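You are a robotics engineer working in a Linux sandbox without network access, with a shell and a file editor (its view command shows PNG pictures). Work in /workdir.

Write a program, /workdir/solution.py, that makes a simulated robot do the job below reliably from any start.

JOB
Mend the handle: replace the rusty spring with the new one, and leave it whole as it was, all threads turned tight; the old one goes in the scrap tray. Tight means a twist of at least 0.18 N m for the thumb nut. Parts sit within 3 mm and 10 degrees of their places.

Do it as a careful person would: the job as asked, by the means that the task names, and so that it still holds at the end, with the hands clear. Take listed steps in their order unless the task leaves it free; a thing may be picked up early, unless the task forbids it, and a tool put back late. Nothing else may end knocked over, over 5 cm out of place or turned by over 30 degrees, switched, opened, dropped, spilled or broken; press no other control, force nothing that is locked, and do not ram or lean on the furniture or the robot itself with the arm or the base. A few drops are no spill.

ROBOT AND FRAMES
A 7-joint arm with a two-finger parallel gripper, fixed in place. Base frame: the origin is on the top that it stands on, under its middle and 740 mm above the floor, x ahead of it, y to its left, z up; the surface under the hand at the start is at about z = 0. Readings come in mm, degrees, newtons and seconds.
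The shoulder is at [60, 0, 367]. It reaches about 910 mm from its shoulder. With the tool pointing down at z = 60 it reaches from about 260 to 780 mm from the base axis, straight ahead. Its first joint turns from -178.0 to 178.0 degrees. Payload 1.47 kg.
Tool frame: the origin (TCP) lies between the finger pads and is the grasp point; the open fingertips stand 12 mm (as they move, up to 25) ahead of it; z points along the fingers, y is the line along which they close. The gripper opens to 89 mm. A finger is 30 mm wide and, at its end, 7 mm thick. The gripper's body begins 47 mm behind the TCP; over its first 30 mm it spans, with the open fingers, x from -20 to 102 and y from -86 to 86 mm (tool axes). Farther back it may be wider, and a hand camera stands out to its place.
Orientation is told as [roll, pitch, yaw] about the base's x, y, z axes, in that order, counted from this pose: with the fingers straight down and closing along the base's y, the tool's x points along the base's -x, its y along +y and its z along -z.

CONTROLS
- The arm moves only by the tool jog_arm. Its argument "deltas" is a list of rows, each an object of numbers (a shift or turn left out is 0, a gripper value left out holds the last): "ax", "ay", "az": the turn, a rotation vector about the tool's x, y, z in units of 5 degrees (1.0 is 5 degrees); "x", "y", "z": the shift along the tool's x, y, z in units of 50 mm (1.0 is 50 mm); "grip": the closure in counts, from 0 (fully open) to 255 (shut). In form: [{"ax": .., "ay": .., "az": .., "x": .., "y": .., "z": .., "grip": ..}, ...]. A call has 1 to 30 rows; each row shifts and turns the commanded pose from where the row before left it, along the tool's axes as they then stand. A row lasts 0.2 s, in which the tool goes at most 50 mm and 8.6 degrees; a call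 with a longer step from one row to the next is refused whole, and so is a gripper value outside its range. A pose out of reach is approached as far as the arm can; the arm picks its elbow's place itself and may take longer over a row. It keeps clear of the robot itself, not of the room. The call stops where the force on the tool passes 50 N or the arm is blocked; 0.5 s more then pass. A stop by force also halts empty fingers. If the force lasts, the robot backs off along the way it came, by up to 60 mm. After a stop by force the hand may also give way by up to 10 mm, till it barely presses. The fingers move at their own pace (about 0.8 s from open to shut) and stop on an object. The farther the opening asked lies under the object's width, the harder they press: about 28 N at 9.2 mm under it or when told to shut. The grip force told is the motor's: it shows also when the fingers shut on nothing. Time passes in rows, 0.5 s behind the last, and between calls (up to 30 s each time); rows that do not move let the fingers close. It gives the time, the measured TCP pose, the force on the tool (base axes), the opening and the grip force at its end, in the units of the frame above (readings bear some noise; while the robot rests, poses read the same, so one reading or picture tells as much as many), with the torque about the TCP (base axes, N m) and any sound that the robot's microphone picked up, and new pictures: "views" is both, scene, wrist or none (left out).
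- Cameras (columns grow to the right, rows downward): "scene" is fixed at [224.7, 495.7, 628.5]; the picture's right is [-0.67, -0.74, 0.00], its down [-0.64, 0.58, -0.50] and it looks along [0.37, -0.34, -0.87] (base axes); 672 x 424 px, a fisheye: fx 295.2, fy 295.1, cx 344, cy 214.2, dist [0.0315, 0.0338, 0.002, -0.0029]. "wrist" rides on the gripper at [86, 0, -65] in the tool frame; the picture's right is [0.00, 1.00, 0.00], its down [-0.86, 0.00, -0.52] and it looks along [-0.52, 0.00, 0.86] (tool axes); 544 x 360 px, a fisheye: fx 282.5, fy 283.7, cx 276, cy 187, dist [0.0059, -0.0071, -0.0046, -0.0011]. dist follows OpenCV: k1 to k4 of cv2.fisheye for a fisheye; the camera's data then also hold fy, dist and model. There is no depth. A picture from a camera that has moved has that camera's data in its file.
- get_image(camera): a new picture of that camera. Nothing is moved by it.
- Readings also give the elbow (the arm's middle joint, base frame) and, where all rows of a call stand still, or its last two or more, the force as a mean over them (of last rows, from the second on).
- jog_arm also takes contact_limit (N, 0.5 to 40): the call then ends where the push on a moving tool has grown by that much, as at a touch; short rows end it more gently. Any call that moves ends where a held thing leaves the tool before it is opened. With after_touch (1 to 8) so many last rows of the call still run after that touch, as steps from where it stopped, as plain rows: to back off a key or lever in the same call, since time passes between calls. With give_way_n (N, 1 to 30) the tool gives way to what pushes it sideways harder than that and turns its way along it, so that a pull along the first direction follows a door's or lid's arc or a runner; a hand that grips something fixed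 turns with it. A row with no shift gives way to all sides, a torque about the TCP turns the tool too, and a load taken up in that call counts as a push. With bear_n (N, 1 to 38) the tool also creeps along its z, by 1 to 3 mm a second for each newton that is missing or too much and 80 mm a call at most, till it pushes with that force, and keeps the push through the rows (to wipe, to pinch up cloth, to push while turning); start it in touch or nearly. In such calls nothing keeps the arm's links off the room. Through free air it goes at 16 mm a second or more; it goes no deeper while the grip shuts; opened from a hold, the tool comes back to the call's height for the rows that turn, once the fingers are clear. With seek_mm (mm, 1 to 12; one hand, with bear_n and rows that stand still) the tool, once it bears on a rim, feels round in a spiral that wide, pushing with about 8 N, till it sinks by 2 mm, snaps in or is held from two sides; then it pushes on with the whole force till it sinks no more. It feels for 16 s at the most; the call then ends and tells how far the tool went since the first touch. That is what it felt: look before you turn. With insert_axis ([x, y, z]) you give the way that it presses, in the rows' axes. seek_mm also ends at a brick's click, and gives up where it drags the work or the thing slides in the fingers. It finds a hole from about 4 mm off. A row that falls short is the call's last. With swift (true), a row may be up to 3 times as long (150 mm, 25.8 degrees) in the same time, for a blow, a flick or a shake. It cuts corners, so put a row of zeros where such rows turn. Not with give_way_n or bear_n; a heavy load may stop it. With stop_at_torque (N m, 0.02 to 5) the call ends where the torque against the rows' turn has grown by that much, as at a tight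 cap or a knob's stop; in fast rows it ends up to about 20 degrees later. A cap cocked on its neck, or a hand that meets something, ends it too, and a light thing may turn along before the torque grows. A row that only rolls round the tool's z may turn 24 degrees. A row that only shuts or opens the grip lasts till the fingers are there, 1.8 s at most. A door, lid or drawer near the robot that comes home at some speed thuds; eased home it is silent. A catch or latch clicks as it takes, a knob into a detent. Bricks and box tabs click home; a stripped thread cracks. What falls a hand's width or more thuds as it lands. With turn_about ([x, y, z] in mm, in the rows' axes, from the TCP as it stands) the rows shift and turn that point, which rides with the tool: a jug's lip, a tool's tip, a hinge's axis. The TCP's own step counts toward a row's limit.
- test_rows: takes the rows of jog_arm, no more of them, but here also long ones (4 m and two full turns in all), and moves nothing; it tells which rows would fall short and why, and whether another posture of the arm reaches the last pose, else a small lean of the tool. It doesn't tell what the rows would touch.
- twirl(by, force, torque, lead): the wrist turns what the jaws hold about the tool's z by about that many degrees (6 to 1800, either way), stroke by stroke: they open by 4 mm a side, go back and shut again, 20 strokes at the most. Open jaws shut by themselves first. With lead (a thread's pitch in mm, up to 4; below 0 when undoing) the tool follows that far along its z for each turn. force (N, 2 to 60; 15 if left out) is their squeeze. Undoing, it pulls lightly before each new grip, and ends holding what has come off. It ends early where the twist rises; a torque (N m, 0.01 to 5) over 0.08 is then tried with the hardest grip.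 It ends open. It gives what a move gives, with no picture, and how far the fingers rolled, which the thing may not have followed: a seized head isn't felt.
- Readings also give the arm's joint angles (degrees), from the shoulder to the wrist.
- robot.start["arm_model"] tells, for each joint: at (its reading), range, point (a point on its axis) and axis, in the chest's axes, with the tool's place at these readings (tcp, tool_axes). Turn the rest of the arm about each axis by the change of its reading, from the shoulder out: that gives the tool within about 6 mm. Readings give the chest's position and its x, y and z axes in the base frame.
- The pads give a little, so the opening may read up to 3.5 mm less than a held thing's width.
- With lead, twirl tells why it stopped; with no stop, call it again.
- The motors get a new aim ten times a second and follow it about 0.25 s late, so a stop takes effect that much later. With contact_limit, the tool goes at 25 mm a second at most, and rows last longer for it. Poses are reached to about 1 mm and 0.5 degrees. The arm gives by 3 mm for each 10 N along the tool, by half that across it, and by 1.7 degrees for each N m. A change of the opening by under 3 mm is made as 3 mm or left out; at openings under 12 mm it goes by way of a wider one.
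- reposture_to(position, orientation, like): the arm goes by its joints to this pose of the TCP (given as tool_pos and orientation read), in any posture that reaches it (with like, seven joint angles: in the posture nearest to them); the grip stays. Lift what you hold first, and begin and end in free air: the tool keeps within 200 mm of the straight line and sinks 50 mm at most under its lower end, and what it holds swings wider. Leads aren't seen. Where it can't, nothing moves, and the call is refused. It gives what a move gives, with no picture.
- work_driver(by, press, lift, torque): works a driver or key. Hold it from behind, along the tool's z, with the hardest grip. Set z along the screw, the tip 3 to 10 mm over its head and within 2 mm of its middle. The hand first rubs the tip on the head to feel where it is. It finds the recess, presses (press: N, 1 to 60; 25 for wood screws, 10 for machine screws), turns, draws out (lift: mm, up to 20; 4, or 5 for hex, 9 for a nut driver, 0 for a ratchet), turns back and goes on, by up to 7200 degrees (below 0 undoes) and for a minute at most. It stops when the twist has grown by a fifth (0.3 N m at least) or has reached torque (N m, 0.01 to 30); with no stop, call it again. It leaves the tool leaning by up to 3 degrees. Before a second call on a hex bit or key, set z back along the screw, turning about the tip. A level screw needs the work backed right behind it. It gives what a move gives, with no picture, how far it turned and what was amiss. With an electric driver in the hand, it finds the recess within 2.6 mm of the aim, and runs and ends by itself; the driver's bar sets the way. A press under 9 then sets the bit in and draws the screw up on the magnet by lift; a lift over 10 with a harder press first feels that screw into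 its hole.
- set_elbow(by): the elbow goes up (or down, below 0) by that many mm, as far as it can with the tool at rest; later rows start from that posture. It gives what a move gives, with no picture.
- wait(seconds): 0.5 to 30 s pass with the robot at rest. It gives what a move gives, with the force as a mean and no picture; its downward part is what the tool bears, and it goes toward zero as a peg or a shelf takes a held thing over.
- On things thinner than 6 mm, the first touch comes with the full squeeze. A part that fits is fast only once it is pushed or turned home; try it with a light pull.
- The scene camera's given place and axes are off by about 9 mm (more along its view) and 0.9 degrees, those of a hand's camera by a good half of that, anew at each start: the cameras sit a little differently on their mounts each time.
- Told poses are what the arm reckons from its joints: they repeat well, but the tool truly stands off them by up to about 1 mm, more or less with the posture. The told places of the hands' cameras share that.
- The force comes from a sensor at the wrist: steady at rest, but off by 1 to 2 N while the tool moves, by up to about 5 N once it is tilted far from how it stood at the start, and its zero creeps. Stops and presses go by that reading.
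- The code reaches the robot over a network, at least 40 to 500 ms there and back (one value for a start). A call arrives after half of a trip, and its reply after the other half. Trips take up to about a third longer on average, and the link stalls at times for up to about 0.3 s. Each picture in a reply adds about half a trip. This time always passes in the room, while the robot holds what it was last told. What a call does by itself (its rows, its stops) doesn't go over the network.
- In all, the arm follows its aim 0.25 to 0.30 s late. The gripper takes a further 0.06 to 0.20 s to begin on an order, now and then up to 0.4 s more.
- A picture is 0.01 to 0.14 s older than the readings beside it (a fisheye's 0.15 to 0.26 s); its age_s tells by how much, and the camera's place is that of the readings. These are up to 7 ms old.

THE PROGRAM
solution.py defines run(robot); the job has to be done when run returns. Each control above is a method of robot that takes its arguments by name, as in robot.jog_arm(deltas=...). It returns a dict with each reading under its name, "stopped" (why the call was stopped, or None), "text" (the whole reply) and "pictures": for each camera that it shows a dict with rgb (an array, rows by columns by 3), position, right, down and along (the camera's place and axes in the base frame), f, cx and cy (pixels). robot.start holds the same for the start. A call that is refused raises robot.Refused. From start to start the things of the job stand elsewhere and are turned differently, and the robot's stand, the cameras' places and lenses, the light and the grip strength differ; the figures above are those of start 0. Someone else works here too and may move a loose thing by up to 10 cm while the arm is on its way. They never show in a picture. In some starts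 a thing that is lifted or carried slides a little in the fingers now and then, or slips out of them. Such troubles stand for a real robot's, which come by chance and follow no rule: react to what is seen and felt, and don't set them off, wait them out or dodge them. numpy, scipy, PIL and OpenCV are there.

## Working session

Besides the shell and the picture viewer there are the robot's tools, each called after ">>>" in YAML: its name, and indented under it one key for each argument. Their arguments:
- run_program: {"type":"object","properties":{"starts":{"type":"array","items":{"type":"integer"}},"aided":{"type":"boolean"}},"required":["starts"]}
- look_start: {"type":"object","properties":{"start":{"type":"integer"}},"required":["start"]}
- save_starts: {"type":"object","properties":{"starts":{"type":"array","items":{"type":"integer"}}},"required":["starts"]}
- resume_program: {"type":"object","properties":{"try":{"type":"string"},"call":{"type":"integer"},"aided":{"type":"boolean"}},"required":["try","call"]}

Start 0 reads:
time_s: 0.0
tool_pos: [459.2, -55.6, 323.4]
orientation: [0.1, 0.1, 0.0]
contact_force: [-0.1, -0.1, 0.0]
wrist_torque: [0.01, -0.01, 0.0]
finger_gap: 88.8
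grasp_force: 0.0
joint angles: [-95.3, -51.8, 67.9, 126.7, 47.3, 82.5, 133.2]
elbow: [128.1, 213.0, 563.8]
chest position: [-0.0, -0.0, 366.9]
chest axes: [[1.0, -0.0002, 0.0], [0.0002, 1.0, 0.0], [0.0, 0.0, 1.0]]
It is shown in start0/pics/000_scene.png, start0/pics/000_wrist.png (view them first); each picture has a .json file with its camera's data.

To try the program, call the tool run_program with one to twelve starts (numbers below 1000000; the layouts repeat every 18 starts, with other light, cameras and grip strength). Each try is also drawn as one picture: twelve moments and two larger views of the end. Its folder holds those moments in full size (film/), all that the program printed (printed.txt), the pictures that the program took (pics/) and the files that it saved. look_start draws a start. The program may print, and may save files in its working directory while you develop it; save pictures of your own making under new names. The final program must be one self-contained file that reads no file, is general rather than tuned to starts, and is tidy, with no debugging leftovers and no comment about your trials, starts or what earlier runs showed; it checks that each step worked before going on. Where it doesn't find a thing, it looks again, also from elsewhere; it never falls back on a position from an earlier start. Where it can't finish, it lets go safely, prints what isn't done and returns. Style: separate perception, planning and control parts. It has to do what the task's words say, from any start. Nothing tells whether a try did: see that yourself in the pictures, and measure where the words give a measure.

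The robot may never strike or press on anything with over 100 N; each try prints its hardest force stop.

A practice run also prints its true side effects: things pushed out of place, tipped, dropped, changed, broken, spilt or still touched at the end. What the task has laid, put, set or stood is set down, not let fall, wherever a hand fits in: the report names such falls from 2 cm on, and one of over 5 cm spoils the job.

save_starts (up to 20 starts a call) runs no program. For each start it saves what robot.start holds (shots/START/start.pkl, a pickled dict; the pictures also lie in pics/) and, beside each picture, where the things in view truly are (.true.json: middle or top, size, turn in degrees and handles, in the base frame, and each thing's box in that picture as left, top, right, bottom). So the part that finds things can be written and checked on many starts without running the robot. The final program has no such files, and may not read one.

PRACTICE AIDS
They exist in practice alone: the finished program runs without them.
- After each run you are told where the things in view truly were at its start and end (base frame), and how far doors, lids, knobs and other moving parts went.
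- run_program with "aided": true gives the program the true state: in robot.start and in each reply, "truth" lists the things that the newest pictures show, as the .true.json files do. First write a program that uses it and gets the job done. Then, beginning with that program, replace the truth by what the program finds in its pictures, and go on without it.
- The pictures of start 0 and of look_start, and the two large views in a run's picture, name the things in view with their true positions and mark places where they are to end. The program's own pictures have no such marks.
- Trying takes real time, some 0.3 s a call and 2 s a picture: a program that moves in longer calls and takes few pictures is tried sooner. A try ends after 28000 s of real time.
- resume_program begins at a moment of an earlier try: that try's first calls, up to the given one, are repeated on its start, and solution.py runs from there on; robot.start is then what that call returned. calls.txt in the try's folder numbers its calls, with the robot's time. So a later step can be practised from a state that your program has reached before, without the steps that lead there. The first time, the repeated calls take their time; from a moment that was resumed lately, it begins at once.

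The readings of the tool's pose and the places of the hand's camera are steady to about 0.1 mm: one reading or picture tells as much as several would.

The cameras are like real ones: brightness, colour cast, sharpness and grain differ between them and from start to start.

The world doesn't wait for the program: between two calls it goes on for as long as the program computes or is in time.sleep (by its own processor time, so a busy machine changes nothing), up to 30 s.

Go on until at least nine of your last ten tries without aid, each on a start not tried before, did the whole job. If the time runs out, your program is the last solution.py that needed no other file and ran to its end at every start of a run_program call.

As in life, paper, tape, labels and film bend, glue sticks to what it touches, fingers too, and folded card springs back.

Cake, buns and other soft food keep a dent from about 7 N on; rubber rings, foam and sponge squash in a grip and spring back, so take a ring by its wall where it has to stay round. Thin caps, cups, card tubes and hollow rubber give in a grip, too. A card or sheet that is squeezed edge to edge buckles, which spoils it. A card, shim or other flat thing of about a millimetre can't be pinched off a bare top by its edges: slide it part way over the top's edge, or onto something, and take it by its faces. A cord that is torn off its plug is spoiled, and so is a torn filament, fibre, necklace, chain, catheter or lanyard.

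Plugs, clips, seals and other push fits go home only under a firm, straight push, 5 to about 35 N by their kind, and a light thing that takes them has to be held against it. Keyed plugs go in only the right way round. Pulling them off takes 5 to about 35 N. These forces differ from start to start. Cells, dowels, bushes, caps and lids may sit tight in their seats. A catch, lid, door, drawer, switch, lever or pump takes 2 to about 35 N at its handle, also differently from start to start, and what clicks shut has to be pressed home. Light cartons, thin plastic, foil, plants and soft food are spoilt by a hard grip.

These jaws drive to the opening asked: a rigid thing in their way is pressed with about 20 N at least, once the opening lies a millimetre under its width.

```bash
cd /workdir; ls -laR . | head -50; cat start0/pics/*.json; nproc; free -g; python3 -c "import cv2, scipy, numpy; print(cv2.__version__, scipy.__version__, numpy.__version__)"
```

```text
.:
total 16
drwxr-xr-x  4 agent agent 4096 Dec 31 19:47 .
drwxr-xr-x 22 root  root  4096 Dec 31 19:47 ..
drwxr-xr-x  2 agent agent 4096 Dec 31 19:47 pics
drwxr-xr-x  3 agent agent 4096 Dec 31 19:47 start0

./pics:
total 8
drwxr-xr-x 2 agent agent 4096 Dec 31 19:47 .
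drwxr-xr-x 4 agent agent 4096 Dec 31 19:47 ..

./start0:
total 12
drwxr-xr-x 3 agent agent 4096 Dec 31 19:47 .
drwxr-xr-x 4 agent agent 4096 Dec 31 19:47 ..
drwxr-xr-x 2 agent agent 4096 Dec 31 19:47 pics

./start0/pics:
total 688
drwxr-xr-x 2 agent agent   4096 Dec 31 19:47 .
drwxr-xr-x 3 agent agent   4096 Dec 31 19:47 ..
-rw-r--r-- 1 agent agent    271 Jan  1  1970 000_scene.json
-rw-r--r-- 1 agent agent 383084 Jan  1  1970 000_scene.png
-rw-r--r-- 1 agent agent    270 Jan  1  1970 000_wrist.json
-rw-r--r-- 1 agent agent 300819 Jan  1  1970 000_wrist.png
{"position": [224.7, 495.7, 628.5], "right": [-0.6718, -0.7408, 0.0], "down": [-0.6416, 0.5818, -0.4998], "along": [0.3703, -0.3358, -0.8661], "f": 295.2, "cx": 344.0, "cy": 214.2, "fy": 295.1, "dist": [0.0315, 0.0338, 0.002, -0.0029], "model": "fisheye", "age_s": 0.154}{"position": [372.6, -56.7, 388.4], "right": [-0.0006, 1.0, 0.0002], "down": [0.8567, 0.0005, 0.5157], "along": [0.5157, 0.0005, -0.8567], "f": 282.5, "cx": 276.0, "cy": 187.0, "fy": 283.7, "dist": [0.0059, -0.0071, -0.0046, -0.0011], "model": "fisheye", "age_s": 0.215}2
               total        used        free      shared  buff/cache   available
Mem:               3           0           3           0           0           3
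Swap:              0           0           0
4.12.0 1.16.1 2.3.5
```

View /workdir/start0/pics/000_scene.png

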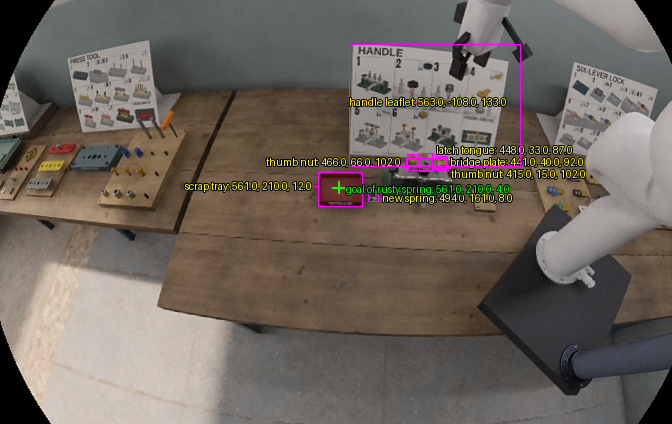

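View /workdir/start0/pics/000_wrist.png

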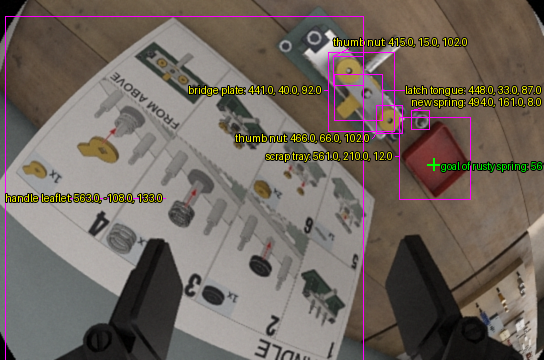

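>>> save_starts:
  starts: [0,1,2,3,4,5,6,7,8,9,10,11,12,13,14,15,16,17]

```text
shots/0: start.pkl, pics/000_scene.true.json, pics/000_wrist.true.json
shots/1: start.pkl, pics/000_scene.true.json, pics/000_wrist.true.json
shots/2: start.pkl, pics/000_scene.true.json, pics/000_wrist.true.json
shots/3: start.pkl, pics/000_scene.true.json, pics/000_wrist.true.json
shots/4: start.pkl, pics/000_scene.true.json, pics/000_wrist.true.json
shots/5: start.pkl, pics/000_scene.true.json, pics/000_wrist.true.json
shots/6: start.pkl, pics/000_scene.true.json, pics/000_wrist.true.json
shots/7: start.pkl, pics/000_scene.true.json, pics/000_wrist.true.json
shots/8: start.pkl, pics/000_scene.true.json, pics/000_wrist.true.json
shots/9: start.pkl, pics/000_scene.true.json, pics/000_wrist.true.json
shots/10: start.pkl, pics/000_scene.true.json, pics/000_wrist.true.json
shots/11: start.pkl, pics/000_scene.true.json, pics/000_wrist.true.json
shots/12: start.pkl, pics/000_scene.true.json, pics/000_wrist.true.json
shots/13: start.pkl, pics/000_scene.true.json, pics/000_wrist.true.json
shots/14: start.pkl, pics/000_scene.true.json, pics/000_wrist.true.json
shots/15: start.pkl, pics/000_scene.true.json, pics/000_wrist.true.json
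shots/16: start.pkl, pics/000_scene.true.json, pics/000_wrist.true.json
shots/17: start.pkl, pics/000_scene.true.json, pics/000_wrist.true.json
```

>>> look_start:
  start: 1

```text
time_s: 0.0
tool_pos: [456.1, -79.3, 338.7]
orientation: [0.0, 0.0, 0.1]
contact_force: [0.1, 0.1, -0.1]
wrist_torque: [-0.01, 0.02, 0.0]
finger_gap: 88.7
grasp_force: 0.1
joint angles: [-100.0, -53.6, 66.3, 124.6, 47.6, 85.9, 129.1]
elbow: [146.0, 212.0, 558.0]
chest position: [0.0, 0.1, 366.8]
chest axes: [[1.0, 0.0, 0.0], [0.0, 1.0, 0.0], [0.0, 0.0, 1.0]]
pictures: runs/002_start1/pics/000_scene.png, runs/002_start1/pics/000_wrist.png
```

```bash
cd /workdir; ls -R shots/0 runs; cat shots/0/pics/000_scene.true.json; echo; cat shots/0/pics/000_wrist.true.json; echo; python3 -c "
import pickle
d=pickle.load(open('shots/0/start.pkl','rb'))
for k,v in d.items():
    if k=='pictures':
        for c,p in v.items():
            print(c,{a:(b if a!='rgb' else b.shape) for a,b in p.items()})
    else: print(k,repr(v))
"
```

```text
runs:
002_start1

runs/002_start1:
pics

runs/002_start1/pics:
000_scene.json
000_scene.png
000_wrist.json
000_wrist.png

shots/0:
pics
start.pkl

shots/0/pics:
000_scene.json
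000_scene.png
000_scene.true.json
000_wrist.json
000_wrist.png
000_wrist.true.json
{"time_s": 0.0, "things": [{"name": "new spring", "centre": [494.0, 161.0, 8.0], "size": [24.0, 24.0, 16.0], "yaw": -41.0, "tilt": 0, "foot_top_z": [0.0, 16.0], "box": [368, 191, 378, 201]}, {"name": "latch tongue", "centre": [448.0, 33.0, 87.0], "size": [36.0, 56.0, 4.0], "yaw": -135.0, "tilt": 0, "foot_top_z": [85.0, 89.0], "box": [419, 153, 432, 171]}, {"name": "bridge plate", "centre": [441.0, 40.0, 92.0], "size": [102.0, 26.0, 4.0], "yaw": -135.0, "tilt": 0, "foot_top_z": [90.0, 94.0], "box": [406, 158, 446, 170]}, {"name": "thumb nut", "centre": [466.0, 66.0, 102.0], "size": [27.0, 27.0, 15.0], "yaw": -135.0, "tilt": 0, "foot_top_z": [94.0, 109.0], "box": [407, 154, 418, 165]}, {"name": "thumb nut", "centre": [415.0, 15.0, 102.0], "size": [27.0, 27.0, 15.0], "yaw": -135.0, "tilt": 0, "foot_top_z": [94.0, 109.0], "box": [435, 156, 447, 168]}, {"name": "handle scrap", "top": [561.0, 210.0, 4.0], "size": [104.0, 84.0], "yaw": -132.0}, {"name": "handle leaflet", "centre": [563.0, -108.0, 133.0], "size": [420.0, 193.0, 265.0], "yaw": -134.0, "tilt": 0, "foot_top_z": [0.0, 265.0], "box": [349, 44, 520, 166]}, {"name": "scrap tray", "centre": [561.0, 210.0, 12.0], "size": [110.0, 90.0, 24.0], "yaw": -132.0, "tilt": 0, "foot_top_z": [0.0, 24.0], "box": [318, 172, 362, 206]}]}
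{"time_s": 0.0, "things": [{"name": "new spring", "centre": [494.0, 161.0, 8.0], "size": [24.0, 24.0, 16.0], "yaw": -41.0, "tilt": 0, "foot_top_z": [0.0, 16.0], "box": [411, 110, 429, 129]}, {"name": "latch tongue", "centre": [448.0, 33.0, 87.0], "size": [36.0, 56.0, 4.0], "yaw": -135.0, "tilt": 0, "foot_top_z": [85.0, 89.0], "box": [334, 74, 382, 120]}, {"name": "bridge plate", "centre": [441.0, 40.0, 92.0], "size": [102.0, 26.0, 4.0], "yaw": -135.0, "tilt": 0, "foot_top_z": [90.0, 94.0], "box": [328, 52, 394, 131]}, {"name": "thumb nut", "centre": [466.0, 66.0, 102.0], "size": [27.0, 27.0, 15.0], "yaw": -135.0, "tilt": 0, "foot_top_z": [94.0, 109.0], "box": [376, 105, 402, 133]}, {"name": "thumb nut", "centre": [415.0, 15.0, 102.0], "size": [27.0, 27.0, 15.0], "yaw": -135.0, "tilt": 0, "foot_top_z": [94.0, 109.0], "box": [333, 56, 363, 85]}, {"name": "handle scrap", "top": [561.0, 210.0, 4.0], "size": [104.0, 84.0], "yaw": -132.0}, {"name": "handle leaflet", "centre": [563.0, -108.0, 133.0], "size": [420.0, 193.0, 265.0], "yaw": -134.0, "tilt": 0, "foot_top_z": [0.0, 265.0], "box": [5, 16, 363, 379]}, {"name": "scrap tray", "centre": [561.0, 210.0, 12.0], "size": [110.0, 90.0, 24.0], "yaw": -132.0, "tilt": 0, "foot_top_z": [0.0, 24.0], "box": [399, 117, 470, 199]}]}
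stopped None
text 'time_s: 0.0\ntool_pos: [459.2, -55.6, 323.4]\norientation: [0.1, 0.1, 0.0]\ncontact_force: [-0.1, -0.1, 0.0]\nwrist_torque: [0.01, -0.01, 0.0]\nfinger_gap: 88.8\ngrasp_force: 0.0\njoint angles: [-95.3, -51.8, 67.9, 126.7, 47.3, 82.5, 133.2]\nelbow: [128.1, 213.0, 563.8]\nchest position: [-0.0, -0.0, 366.9]\nchest axes: [[1.0, -0.0002, 0.0], [0.0002, 1.0, 0.0], [0.0, 0.0, 1.0]]'
time_s 0.0
tool_pos [459.2, -55.6, 323.4]
orientation [0.1, 0.1, 0.0]
contact_force [-0.1, -0.1, 0.0]
wrist_torque [0.01, -0.01, 0.0]
finger_gap 88.8
grasp_force 0.0
joint angles [-95.3, -51.8, 67.9, 126.7, 47.3, 82.5, 133.2]
elbow [128.1, 213.0, 563.8]
chest position [-0.0, -0.0, 366.9]
chest axes [[1.0, -0.0002, 0.0], [0.0002, 1.0, 0.0], [0.0, 0.0, 1.0]]
scene {'position': array([224.7, 495.7, 628.5]), 'right': array([-0.6718, -0.7408,  0.    ]), 'down': array([-0.6416,  0.5818, -0.4998]), 'along': array([ 0.3703, -0.3358, -0.8661]), 'f': 295.2, 'cx': 344.0, 'cy': 214.2, 'fy': 295.1, 'dist': array([ 0.0315,  0.0338,  0.002 , -0.0029]), 'model': 'fisheye', 'age_s': 0.154, 'rgb': (424, 672, 3)}
wrist {'position': array([372.6, -56.7, 388.4]), 'right': array([-6.e-04,  1.e+00,  2.e-04]), 'down': array([8.567e-01, 5.000e-04, 5.157e-01]), 'along': array([ 5.157e-01,  5.000e-04, -8.567e-01]), 'f': 282.5, 'cx': 276.0, 'cy': 187.0, 'fy': 283.7, 'dist': array([ 0.0059, -0.0071, -0.0046, -0.0011]), 'model': 'fisheye', 'age_s': 0.215, 'rgb': (360, 544, 3)}
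arm_model {'at': [-95.27, -51.81, 67.89, 126.72, 47.26, 82.49, 133.24], 'range': [[-175.0, 175.0], [-116.0, 118.0], [-175.0, 175.0], [-3.0, 181.0], [-175.0, 175.0], [-95.0, 178.0], [-175.0, 175.0]], 'point': [[60.0, 0.0, 0.0], [60.0, 0.0, 0.0], [81.1, 229.3, 181.2], [128.4, 212.7, 196.7], [407.3, -0.6, 203.4], [407.3, -0.6, 203.4], [459.3, -55.8, 106.3]], 'axis': [[0.0, 0.0, 1.0], [0.9958, -0.0918, 0.0], [0.0721, 0.7826, 0.6183], [0.4273, 0.5359, -0.7282], [0.6792, -0.7218, -0.1326], [0.7282, 0.6853, -0.0004], [-0.0016, 0.0012, -1.0]], 'slides': [False, False, False, False, False, False, False], 'tcp': [459.0, -55.7, -43.5], 'tool_axes': [[-1.0, -0.0004, 0.0016], [-0.0004, 1.0, 0.0012], [-0.0016, 0.0012, -1.0]]}
```

View /workdir/runs/002_start1/pics/000_scene.png

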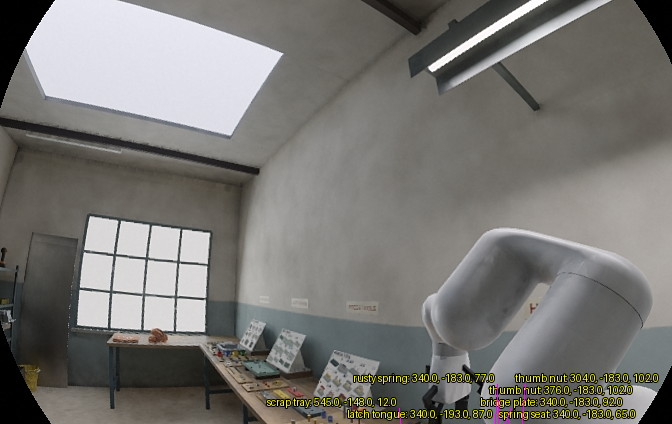

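View /workdir/runs/002_start1/pics/000_wrist.png

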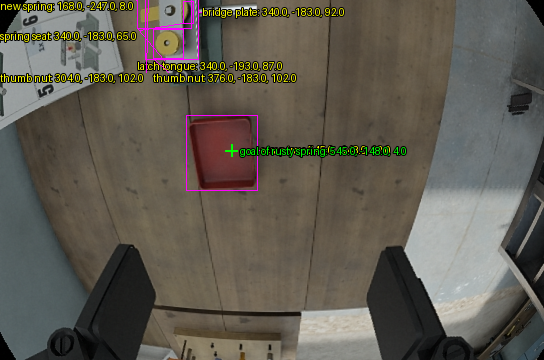

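```bash
cd /workdir; cat > survey.py <<'E'
import pickle, json, numpy as np, cv2
for s in range(18):
    d=pickle.load(open(f'shots/{s}/start.pkl','rb'))
    th={}
    for c in('scene','wrist'):
        for t in json.load(open(f'shots/{s}/pics/000_{c}.true.json'))['things']:
            th[(t['name'],tuple(t.get('centre',t.get('top'))))]=t
    print('---',s,d['tool_pos'],d['orientation'],d['joint angles'],'scene',d['scene']['position'],d['scene']['along'], d['wrist']['rgb'].shape,d['wrist']['f'], np.round(d['wrist']['position']-np.array(d['tool_pos']),1))
    for k,t in th.items(): print('   ',k,t['size'],t['yaw'],t.get('foot_top_z'))
W=[];S=[]
for s in range(18):
    d=pickle.load(open(f'shots/{s}/start.pkl','rb'))
    w=d['wrist']['rgb'][:,:,::-1].copy(); cv2.putText(w,str(s),(10,30),0,1,(0,255,255),2); W.append(w)
    w=d['scene']['rgb'][:,:,::-1].copy(); cv2.putText(w,str(s),(10,30),0,1,(0,255,255),2); S.append(w)
for n,L in(('w',W),('s',S)):
    for h in range(2):
        cv2.imwrite(f'pics/all_{n}{h}.png',np.vstack([np.hstack(L[9*h+3*i:9*h+3*i+3]) for i in range(3)]))
E
python3 survey.py
```

```text
Traceback (most recent call last):
  File "/workdir/survey.py", line 8, in <module>
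    print('---',s,d['tool_pos'],d['orientation'],d['joint angles'],'scene',d['scene']['position'],d['scene']['along'], d['wrist']['rgb'].shape,d['wrist']['f'], np.round(d['wrist']['position']-np.array(d['tool_pos']),1))
                                                                           ~^^^^^^^^^
KeyError: 'scene'
```

View /workdir/pics/all_w0.png

```text
The path /workdir/pics/all_w0.png does not exist. Please provide a valid path.
```

View /workdir/pics/all_w1.png

```text
The path /workdir/pics/all_w1.png does not exist. Please provide a valid path.
```

View /workdir/pics/all_s0.png

```text
The path /workdir/pics/all_s0.png does not exist. Please provide a valid path.
```

```bash
cd /workdir; python3 -c "
import pickle
d=pickle.load(open('shots/0/start.pkl','rb'));print(d.keys())"
sed -i "s/d\['scene'\]/d['pictures']['scene']/g; s/d\['wrist'\]/d['pictures']['wrist']/g" survey.py; python3 survey.py
```

```text
dict_keys(['stopped', 'text', 'time_s', 'tool_pos', 'orientation', 'contact_force', 'wrist_torque', 'finger_gap', 'grasp_force', 'joint angles', 'elbow', 'chest position', 'chest axes', 'pictures', 'arm_model'])
--- 0 [459.2, -55.6, 323.4] [0.1, 0.1, 0.0] [-95.3, -51.8, 67.9, 126.7, 47.3, 82.5, 133.2] scene [224.7 495.7 628.5] [ 0.3703 -0.3358 -0.8661] (360, 544, 3) 282.5 [-86.6  -1.1  65. ]
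    ('new spring', (494.0, 161.0, 8.0)) [24.0, 24.0, 16.0] -41.0 [0.0, 16.0]
    ('latch tongue', (448.0, 33.0, 87.0)) [36.0, 56.0, 4.0] -135.0 [85.0, 89.0]
    ('bridge plate', (441.0, 40.0, 92.0)) [102.0, 26.0, 4.0] -135.0 [90.0, 94.0]
    ('thumb nut', (466.0, 66.0, 102.0)) [27.0, 27.0, 15.0] -135.0 [94.0, 109.0]
    ('thumb nut', (415.0, 15.0, 102.0)) [27.0, 27.0, 15.0] -135.0 [94.0, 109.0]
    ('handle scrap', (561.0, 210.0, 4.0)) [104.0, 84.0] -132.0 None
    ('handle leaflet', (563.0, -108.0, 133.0)) [420.0, 193.0, 265.0] -134.0 [0.0, 265.0]
    ('scrap tray', (561.0, 210.0, 12.0)) [110.0, 90.0, 24.0] -132.0 [0.0, 24.0]
--- 1 [456.1, -79.3, 338.7] [0.0, 0.0, 0.1] [-100.0, -53.6, 66.3, 124.6, 47.6, 85.9, 129.1] scene [ 60.  492.9 643.1] [ 0.7847 -0.5563  0.2734] (360, 544, 3) 282.5 [-86.9  -0.2  64.9]
    ('spring seat', (340.0, -183.0, 65.0)) [30.0, 30.0, 8.0] 180.0 [61.0, 69.0]
    ('new spring', (168.0, -247.0, 8.0)) [24.0, 24.0, 16.0] -31.0 [0.0, 16.0]
    ('latch tongue', (340.0, -193.0, 87.0)) [36.0, 56.0, 4.0] 180.0 [85.0, 89.0]
    ('bridge plate', (340.0, -183.0, 92.0)) [102.0, 26.0, 4.0] -180.0 [90.0, 94.0]
    ('thumb nut', (376.0, -183.0, 102.0)) [27.0, 27.0, 15.0] -180.0 [94.0, 109.0]
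    ('thumb nut', (304.0, -183.0, 102.0)) [27.0, 27.0, 15.0] -180.0 [94.0, 109.0]
    ('rusty spring', (340.0, -183.0, 77.0)) [24.0, 24.0, 16.0] 180.0 [69.0, 85.0]
    ('handle scrap', (545.0, -148.0, 4.0)) [104.0, 84.0] -177.0 None
    ('scrap tray', (545.0, -148.0, 12.0)) [110.0, 90.0, 24.0] -177.0 [0.0, 24.0]
--- 2 [264.1, 303.6, 373.9] [-0.1, 0.0, 0.0] [47.5, -21.8, 7.5, 130.5, 2.9, 71.2, -126.5] scene [218.3 644.3 628.3] [-0.1374 -0.4473 -0.8838] (360, 544, 3) 282.5 [-86.6  -0.8  64.8]
    ('new spring', (322.0, 250.0, 8.0)) [24.0, 24.0, 16.0] -151.0 [0.0, 16.0]
    ('latch tongue', (293.0, 390.0, 87.0)) [36.0, 56.0, 4.0] -90.0 [85.0, 89.0]
    ('bridge plate', (283.0, 390.0, 92.0)) [102.0, 26.0, 4.0] -90.0 [90.0, 94.0]
    ('thumb nut', (283.0, 426.0, 102.0)) [27.0, 27.0, 15.0] -90.0 [94.0, 109.0]
    ('thumb nut', (283.0, 354.0, 102.0)) [27.0, 27.0, 15.0] -90.0 [94.0, 109.0]
    ('handle scrap', (248.0, 595.0, 4.0)) [104.0, 84.0] -87.0 None
    ('handle leaflet', (530.0, 475.0, 133.0)) [420.0, 193.0, 265.0] -81.0 [0.0, 265.0]
--- 3 [420.5, -124.2, 314.3] [0.0, 0.0, 0.0] [-45.7, -17.8, 24.8, 135.6, 8.4, 61.0, 154.0] scene [  51.3 -490.9  630.7] [ 0.1077  0.7099 -0.696 ] (360, 544, 3) 282.5 [-87.1   1.1  63.9]
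    ('spring seat', (490.0, -283.0, 65.0)) [30.0, 30.0, 8.0] 180.0 [61.0, 69.0]
    ('new spring', (535.0, -337.0, 8.0)) [24.0, 24.0, 16.0] 91.0 [0.0, 16.0]
    ('latch tongue', (490.0, -293.0, 87.0)) [36.0, 56.0, 4.0] 180.0 [85.0, 89.0]
    ('bridge plate', (490.0, -283.0, 92.0)) [102.0, 26.0, 4.0] -180.0 [90.0, 94.0]
    ('thumb nut', (526.0, -283.0, 102.0)) [27.0, 27.0, 15.0] -180.0 [94.0, 109.0]
    ('thumb nut', (454.0, -283.0, 102.0)) [27.0, 27.0, 15.0] -180.0 [94.0, 109.0]
    ('handle scrap', (695.0, -248.0, 4.0)) [104.0, 84.0] -177.0 None
    ('handle leaflet', (466.0, -486.0, 133.0)) [420.0, 193.0, 265.0] 179.0 [0.0, 265.0]
    ('scrap tray', (695.0, -248.0, 12.0)) [110.0, 90.0, 24.0] -177.0 [0.0, 24.0]
--- 4 [468.3, 256.7, 303.2] [0.0, 0.1, -0.1] [15.9, 3.9, 16.7, 116.5, -1.3, 59.7, -146.8] scene [396.6 487.8 637.5] [-0.2619 -0.9515 -0.1616] (360, 544, 3) 282.5 [-87.4   0.6  64.5]
    ('spring seat', (441.0, 40.0, 65.0)) [30.0, 30.0, 8.0] -135.0 [61.0, 69.0]
    ('new spring', (336.0, -114.0, 8.0)) [24.0, 24.0, 16.0] -100.0 [0.0, 16.0]
    ('latch tongue', (448.0, 33.0, 87.0)) [36.0, 56.0, 4.0] -135.0 [85.0, 89.0]
    ('bridge plate', (441.0, 40.0, 92.0)) [102.0, 26.0, 4.0] -135.0 [90.0, 94.0]
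    ('thumb nut', (466.0, 66.0, 102.0)) [27.0, 27.0, 15.0] -135.0 [94.0, 109.0]
    ('thumb nut', (415.0, 15.0, 102.0)) [27.0, 27.0, 15.0] -135.0 [94.0, 109.0]
    ('rusty spring', (441.0, 40.0, 77.0)) [24.0, 24.0, 16.0] -135.0 [69.0, 85.0]
    ('handle scrap', (561.0, 210.0, 4.0)) [104.0, 84.0] -132.0 None
    ('scrap tray', (561.0, 210.0, 12.0)) [110.0, 90.0, 24.0] -132.0 [0.0, 24.0]
--- 5 [458.6, -62.9, 346.0] [0.0, 0.0, 0.0] [-97.0, -52.5, 65.6, 123.9, 46.4, 86.1, 132.2] scene [220.6 647.8 787. ] [ 0.0512 -0.1722 -0.9837] (360, 544, 3) 282.5 [-87.1  -0.3  64.7]
    ('new spring', (295.0, 84.0, 8.0)) [24.0, 24.0, 16.0] -152.0 [0.0, 16.0]
    ('latch tongue', (306.0, -38.0, 87.0)) [36.0, 56.0, 4.0] -135.0 [85.0, 89.0]
    ('bridge plate', (299.0, -30.0, 92.0)) [102.0, 26.0, 4.0] -135.0 [90.0, 94.0]
    ('thumb nut', (325.0, -5.0, 102.0)) [27.0, 27.0, 15.0] -135.0 [94.0, 109.0]
    ('thumb nut', (274.0, -56.0, 102.0)) [27.0, 27.0, 15.0] -135.0 [94.0, 109.0]
    ('handle scrap', (419.0, 139.0, 4.0)) [104.0, 84.0] -132.0 None
    ('handle leaflet', (476.0, -160.0, 133.0)) [420.0, 193.0, 265.0] -134.0 [0.0, 265.0]
    ('scrap tray', (419.0, 139.0, 12.0)) [110.0, 90.0, 24.0] -132.0 [0.0, 24.0]
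--- 6 [348.1, 245.6, 284.2] [-0.1, 0.0, 0.1] [41.0, -14.4, -0.5, 139.4, -0.2, 55.1, -139.5] scene [  46.1 -487.8  800.1] [-0.3079  0.9505  0.0416] (360, 544, 3) 282.5 [-85.5  -0.4  64.7]
    ('spring seat', (510.0, 183.0, 65.0)) [30.0, 30.0, 8.0] 0.0 [61.0, 69.0]
    ('new spring', (484.0, 215.0, 16.0)) [24.0, 24.0, 16.0] -13.0 [8.0, 24.0]
    ('latch tongue', (510.0, 193.0, 87.0)) [36.0, 56.0, 4.0] 0.0 [85.0, 89.0]
    ('bridge plate', (510.0, 183.0, 92.0)) [102.0, 26.0, 4.0] 0.0 [90.0, 94.0]
    ('thumb nut', (474.0, 183.0, 102.0)) [27.0, 27.0, 15.0] 0.0 [94.0, 109.0]
    ('thumb nut', (546.0, 183.0, 102.0)) [27.0, 27.0, 15.0] 0.0 [94.0, 109.0]
    ('rusty spring', (510.0, 183.0, 77.0)) [24.0, 24.0, 16.0] 0.0 [69.0, 85.0]
    ('handle scrap', (305.0, 148.0, 4.0)) [104.0, 84.0] 3.0 None
    ('scrap tray', (305.0, 148.0, 12.0)) [110.0, 90.0, 24.0] 3.0 [0.0, 24.0]
    ('handle leaflet', (516.0, 433.0, 133.0)) [420.0, 193.0, 265.0] -1.0 [0.0, 265.0]
--- 7 [367.4, 134.8, 384.1] [0.0, 0.1, 0.0] [62.8, -33.5, -31.0, 133.2, -16.9, 77.0, -139.8] scene [ 220.3 -487.2  640. ] [0.0254 0.999  0.0366] (360, 544, 3) 282.5 [-86.5  -1.   65. ]
    ('spring seat', (370.0, -30.0, 65.0)) [30.0, 30.0, 8.0] -135.0 [61.0, 69.0]
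    ('new spring', (317.0, -187.0, 8.0)) [24.0, 24.0, 16.0] -151.0 [0.0, 16.0]
    ('latch tongue', (377.0, -38.0, 87.0)) [36.0, 56.0, 4.0] -135.0 [85.0, 89.0]
    ('bridge plate', (370.0, -30.0, 92.0)) [102.0, 26.0, 4.0] -135.0 [90.0, 94.0]
    ('thumb nut', (395.0, -5.0, 102.0)) [27.0, 27.0, 15.0] -135.0 [94.0, 109.0]
    ('thumb nut', (344.0, -56.0, 102.0)) [27.0, 27.0, 15.0] -135.0 [94.0, 109.0]
    ('handle scrap', (490.0, 139.0, 4.0)) [104.0, 84.0] -132.0 None
    ('scrap tray', (490.0, 139.0, 12.0)) [110.0, 90.0, 24.0] -132.0 [0.0, 24.0]
    ('handle leaflet', (577.0, -100.0, 133.0)) [420.0, 193.0, 265.0] -136.0 [0.0, 265.0]
--- 8 [101.9, 451.8, 313.2] [-0.1, 0.0, 0.1] [79.7, -2.0, 5.0, 121.6, 0.2, 60.5, -95.6] scene [ 51.  637.5 637.1] [ 0.079  -0.9782 -0.1922] (360, 544, 3) 282.5 [-86.9  -0.7  64.3]
    ('spring seat', (283.0, 290.0, 65.0)) [30.0, 30.0, 8.0] -90.0 [61.0, 69.0]
    ('new spring', (354.0, 213.0, 8.0)) [24.0, 24.0, 16.0] 23.0 [0.0, 16.0]
    ('latch tongue', (293.0, 290.0, 87.0)) [36.0, 56.0, 4.0] -90.0 [85.0, 89.0]
    ('bridge plate', (283.0, 290.0, 92.0)) [102.0, 26.0, 4.0] -90.0 [90.0, 94.0]
    ('thumb nut', (283.0, 326.0, 102.0)) [27.0, 27.0, 15.0] -90.0 [94.0, 109.0]
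    ('thumb nut', (283.0, 254.0, 102.0)) [27.0, 27.0, 15.0] -90.0 [94.0, 109.0]
    ('rusty spring', (283.0, 290.0, 77.0)) [24.0, 24.0, 16.0] -90.0 [69.0, 85.0]
    ('handle scrap', (248.0, 495.0, 4.0)) [104.0, 84.0] -87.0 None
    ('scrap tray', (248.0, 495.0, 12.0)) [110.0, 90.0, 24.0] -87.0 [0.0, 24.0]
--- 9 [294.0, -397.9, 341.8] [0.0, 0.0, 0.0] [-60.6, -2.0, 1.0, 116.8, 0.0, 65.2, 120.4] scene [395.5 643.4 789.6] [-0.3499 -0.5156 -0.7821] (360, 544, 3) 282.5 [-87.3   0.2  64.8]
    ('new spring', (28.0, -338.0, 8.0)) [24.0, 24.0, 16.0] -88.0 [0.0, 16.0]
    ('latch tongue', (190.0, -293.0, 87.0)) [36.0, 56.0, 4.0] 180.0 [85.0, 89.0]
    ('bridge plate', (190.0, -283.0, 92.0)) [102.0, 26.0, 4.0] -180.0 [90.0, 94.0]
    ('thumb nut', (226.0, -283.0, 102.0)) [27.0, 27.0, 15.0] -180.0 [94.0, 109.0]
    ('thumb nut', (154.0, -283.0, 102.0)) [27.0, 27.0, 15.0] -180.0 [94.0, 109.0]
    ('handle scrap', (395.0, -248.0, 4.0)) [104.0, 84.0] -177.0 None
    ('handle leaflet', (189.0, -501.0, 133.0)) [420.0, 193.0, 265.0] -180.0 [0.0, 265.0]
    ('scrap tray', (395.0, -248.0, 12.0)) [110.0, 90.0, 24.0] -177.0 [0.0, 24.0]
--- 10 [278.5, -421.7, 333.7] [0.0, 0.0, 0.0] [-63.1, 0.8, 0.5, 114.9, 0.0, 64.3, 117.4] scene [ 58.8 499.8 790.3] [ 0.6873 -0.0179 -0.7262] (360, 544, 3) 282.5 [-87.    0.7  64.7]
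    ('spring seat', (490.0, -231.0, 65.0)) [30.0, 30.0, 8.0] -45.0 [61.0, 69.0]
    ('new spring', (641.0, -326.0, 8.0)) [24.0, 24.0, 16.0] 127.0 [0.0, 16.0]
    ('latch tongue', (497.0, -224.0, 87.0)) [36.0, 56.0, 4.0] -45.0 [85.0, 89.0]
    ('bridge plate', (490.0, -231.0, 92.0)) [102.0, 26.0, 4.0] -45.0 [90.0, 94.0]
    ('thumb nut', (465.0, -206.0, 102.0)) [27.0, 27.0, 15.0] -45.0 [94.0, 109.0]
    ('thumb nut', (515.0, -257.0, 102.0)) [27.0, 27.0, 15.0] -45.0 [94.0, 109.0]
    ('rusty spring', (490.0, -231.0, 77.0)) [24.0, 24.0, 16.0] -45.0 [69.0, 85.0]
    ('handle scrap', (320.0, -111.0, 4.0)) [104.0, 84.0] -42.0 None
--- 11 [416.1, -230.9, 307.9] [0.0, -0.1, 0.0] [-40.8, -7.4, 7.6, 128.4, 1.2, 58.9, 146.1] scene [ 62.1 496.2 641.2] [ 0.9467 -0.2953  0.1289] (360, 544, 3) 282.5 [-86.   -1.   64.4]
    ('spring seat', (340.0, -183.0, 65.0)) [30.0, 30.0, 8.0] 180.0 [61.0, 69.0]
    ('new spring', (403.0, -255.0, 8.0)) [24.0, 24.0, 16.0] 46.0 [0.0, 16.0]
    ('latch tongue', (340.0, -193.0, 87.0)) [36.0, 56.0, 4.0] 180.0 [85.0, 89.0]
    ('bridge plate', (340.0, -183.0, 92.0)) [102.0, 26.0, 4.0] -180.0 [90.0, 94.0]
    ('thumb nut', (376.0, -183.0, 102.0)) [27.0, 27.0, 15.0] -180.0 [94.0, 109.0]
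    ('thumb nut', (304.0, -183.0, 102.0)) [27.0, 27.0, 15.0] -180.0 [94.0, 109.0]
    ('rusty spring', (340.0, -183.0, 77.0)) [24.0, 24.0, 16.0] 180.0 [69.0, 85.0]
    ('handle scrap', (545.0, -148.0, 4.0)) [104.0, 84.0] -177.0 None
    ('scrap tray', (545.0, -148.0, 12.0)) [110.0, 90.0, 24.0] -177.0 [0.0, 24.0]
    ('handle leaflet', (216.0, -426.0, 133.0)) [420.0, 193.0, 265.0] 172.0 [0.0, 265.0]
--- 12 [377.4, -219.2, 296.5] [0.0, 0.0, 0.0] [-52.7, -14.7, 17.2, 136.9, 5.1, 57.3, 141.2] scene [  57.5 -505.2  630.7] [ 0.5898 -0.4122 -0.6944] (360, 544, 3) 282.5 [-85.7  -0.5  64.5]
    ('spring seat', (240.0, -283.0, 65.0)) [30.0, 30.0, 8.0] 180.0 [61.0, 69.0]
    ('new spring', (319.0, -219.0, 8.0)) [24.0, 24.0, 16.0] -108.0 [0.0, 16.0]
    ('latch tongue', (240.0, -293.0, 87.0)) [36.0, 56.0, 4.0] 180.0 [85.0, 89.0]
    ('bridge plate', (240.0, -283.0, 92.0)) [102.0, 26.0, 4.0] -180.0 [90.0, 94.0]
    ('thumb nut', (276.0, -283.0, 102.0)) [27.0, 27.0, 15.0] -180.0 [94.0, 109.0]
    ('thumb nut', (204.0, -283.0, 102.0)) [27.0, 27.0, 15.0] -180.0 [94.0, 109.0]
    ('handle scrap', (445.0, -248.0, 4.0)) [104.0, 84.0] -177.0 None
    ('scrap tray', (445.0, -248.0, 12.0)) [110.0, 90.0, 24.0] -177.0 [0.0, 24.0]
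    ('handle leaflet', (327.0, -548.0, 133.0)) [420.0, 193.0, 265.0] -174.0 [0.0, 265.0]
--- 13 [-5.2, 389.8, 313.4] [0.0, 0.0, 0.1] [89.2, -13.5, 9.7, 133.2, 2.6, 60.1, -82.7] scene [ 56.6 639.9 635.5] [ 0.5153 -0.7956 -0.3186] (360, 544, 3) 282.5 [-85.3  -0.6  64.9]
    ('spring seat', (183.0, 340.0, 65.0)) [30.0, 30.0, 8.0] -90.0 [61.0, 69.0]
    ('new spring', (119.0, 275.0, 8.0)) [24.0, 24.0, 16.0] 72.0 [0.0, 16.0]
    ('latch tongue', (193.0, 340.0, 87.0)) [36.0, 56.0, 4.0] -90.0 [85.0, 89.0]
    ('bridge plate', (183.0, 340.0, 92.0)) [102.0, 26.0, 4.0] -90.0 [90.0, 94.0]
    ('thumb nut', (183.0, 376.0, 102.0)) [27.0, 27.0, 15.0] -90.0 [94.0, 109.0]
    ('thumb nut', (183.0, 304.0, 102.0)) [27.0, 27.0, 15.0] -90.0 [94.0, 109.0]
    ('rusty spring', (183.0, 340.0, 77.0)) [24.0, 24.0, 16.0] -90.0 [69.0, 85.0]
    ('handle scrap', (148.0, 545.0, 4.0)) [104.0, 84.0] -87.0 None
    ('scrap tray', (148.0, 545.0, 12.0)) [110.0, 90.0, 24.0] -87.0 [0.0, 24.0]
--- 14 [138.5, -421.8, 367.3] [0.0, 0.0, 0.0] [-83.0, -9.1, 3.3, 120.1, 0.6, 69.0, 100.0] scene [396.5 488.2 803.3] [-0.2781 -0.917   0.2859] (360, 544, 3) 282.5 [-87.2   0.6  64.4]
    ('spring seat', (240.0, -283.0, 65.0)) [30.0, 30.0, 8.0] 180.0 [61.0, 69.0]
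    ('new spring', (353.0, -251.0, 8.0)) [24.0, 24.0, 16.0] 3.0 [0.0, 16.0]
    ('latch tongue', (240.0, -293.0, 87.0)) [36.0, 56.0, 4.0] 180.0 [85.0, 89.0]
    ('bridge plate', (240.0, -283.0, 92.0)) [102.0, 26.0, 4.0] -180.0 [90.0, 94.0]
    ('thumb nut', (276.0, -283.0, 102.0)) [27.0, 27.0, 15.0] -180.0 [94.0, 109.0]
    ('thumb nut', (204.0, -283.0, 102.0)) [27.0, 27.0, 15.0] -180.0 [94.0, 109.0]
    ('rusty spring', (240.0, -283.0, 77.0)) [24.0, 24.0, 16.0] 180.0 [69.0, 85.0]
    ('handle scrap', (445.0, -248.0, 4.0)) [104.0, 84.0] -177.0 None
    ('handle leaflet', (230.0, -522.0, 133.0)) [420.0, 193.0, 265.0] 175.0 [0.0, 265.0]
--- 15 [460.1, 47.7, 343.1] [0.0, 0.0, -0.1] [89.1, -43.9, -65.3, 125.4, -39.8, 79.6, -139.7] scene [394.8 488.5 637.2] [-0.4077 -0.8944 -0.1837] (360, 544, 3) 282.5 [-86.3  -1.   64.7]
    ('spring seat', (370.0, 40.0, 65.0)) [30.0, 30.0, 8.0] -135.0 [61.0, 69.0]
    ('new spring', (461.0, 60.0, 12.0)) [24.0, 24.0, 16.0] -46.0 [0.0, 24.0]
    ('latch tongue', (377.0, 33.0, 87.0)) [36.0, 56.0, 4.0] -135.0 [85.0, 89.0]
    ('bridge plate', (370.0, 40.0, 92.0)) [102.0, 26.0, 4.0] -135.0 [90.0, 94.0]
    ('thumb nut', (395.0, 66.0, 102.0)) [27.0, 27.0, 15.0] -135.0 [94.0, 109.0]
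    ('thumb nut', (344.0, 15.0, 102.0)) [27.0, 27.0, 15.0] -135.0 [94.0, 109.0]
    ('handle scrap', (490.0, 210.0, 4.0)) [104.0, 84.0] -132.0 None
    ('handle leaflet', (542.0, -185.0, 133.0)) [420.0, 193.0, 265.0] -139.0 [0.0, 265.0]
    ('scrap tray', (490.0, 210.0, 12.0)) [110.0, 90.0, 24.0] -132.0 [0.0, 24.0]
--- 16 [460.4, -45.6, 296.4] [0.0, 0.1, 0.0] [-93.4, -50.7, 71.1, 129.7, 48.6, 77.9, 134.7] scene [  47.7 -488.1  795.6] [-0.183   0.9324 -0.3116] (360, 544, 3) 282.5 [-86.9  -1.2  65. ]
    ('spring seat', (370.0, 111.0, 65.0)) [30.0, 30.0, 8.0] -135.0 [61.0, 69.0]
    ('new spring', (473.0, 121.0, 8.0)) [24.0, 24.0, 16.0] 83.0 [0.0, 16.0]
    ('latch tongue', (377.0, 104.0, 87.0)) [36.0, 56.0, 4.0] -135.0 [85.0, 89.0]
    ('bridge plate', (370.0, 111.0, 92.0)) [102.0, 26.0, 4.0] -135.0 [90.0, 94.0]
    ('thumb nut', (395.0, 136.0, 102.0)) [27.0, 27.0, 15.0] -135.0 [94.0, 109.0]
    ('thumb nut', (344.0, 85.0, 102.0)) [27.0, 27.0, 15.0] -135.0 [94.0, 109.0]
    ('handle scrap', (490.0, 281.0, 4.0)) [104.0, 84.0] -132.0 None
    ('handle leaflet', (614.0, 15.0, 133.0)) [420.0, 193.0, 265.0] -140.0 [0.0, 265.0]
    ('scrap tray', (490.0, 281.0, 12.0)) [110.0, 90.0, 24.0] -132.0 [0.0, 24.0]
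--- 17 [371.1, 383.8, 378.4] [0.0, 0.0, 0.0] [44.0, 3.2, 7.2, 104.8, -0.4, 72.1, -128.7] scene [ 59.9 651.4 631.7] [ 0.7769  0.1069 -0.6204] (360, 544, 3) 282.5 [-86.1   1.   64.8]
    ('spring seat', (547.0, 217.0, 65.0)) [30.0, 30.0, 8.0] -135.0 [61.0, 69.0]
    ('new spring', (650.0, 269.0, 12.0)) [24.0, 24.0, 16.0] -143.0 [-1.0, 25.0]
    ('latch tongue', (554.0, 210.0, 87.0)) [36.0, 56.0, 4.0] -135.0 [85.0, 89.0]
    ('bridge plate', (547.0, 217.0, 92.0)) [102.0, 26.0, 4.0] -135.0 [90.0, 94.0]
    ('thumb nut', (572.0, 242.0, 102.0)) [27.0, 27.0, 15.0] -135.0 [94.0, 109.0]
    ('thumb nut', (521.0, 192.0, 102.0)) [27.0, 27.0, 15.0] -135.0 [94.0, 109.0]
    ('handle scrap', (667.0, 387.0, 4.0)) [104.0, 84.0] -132.0 None
```

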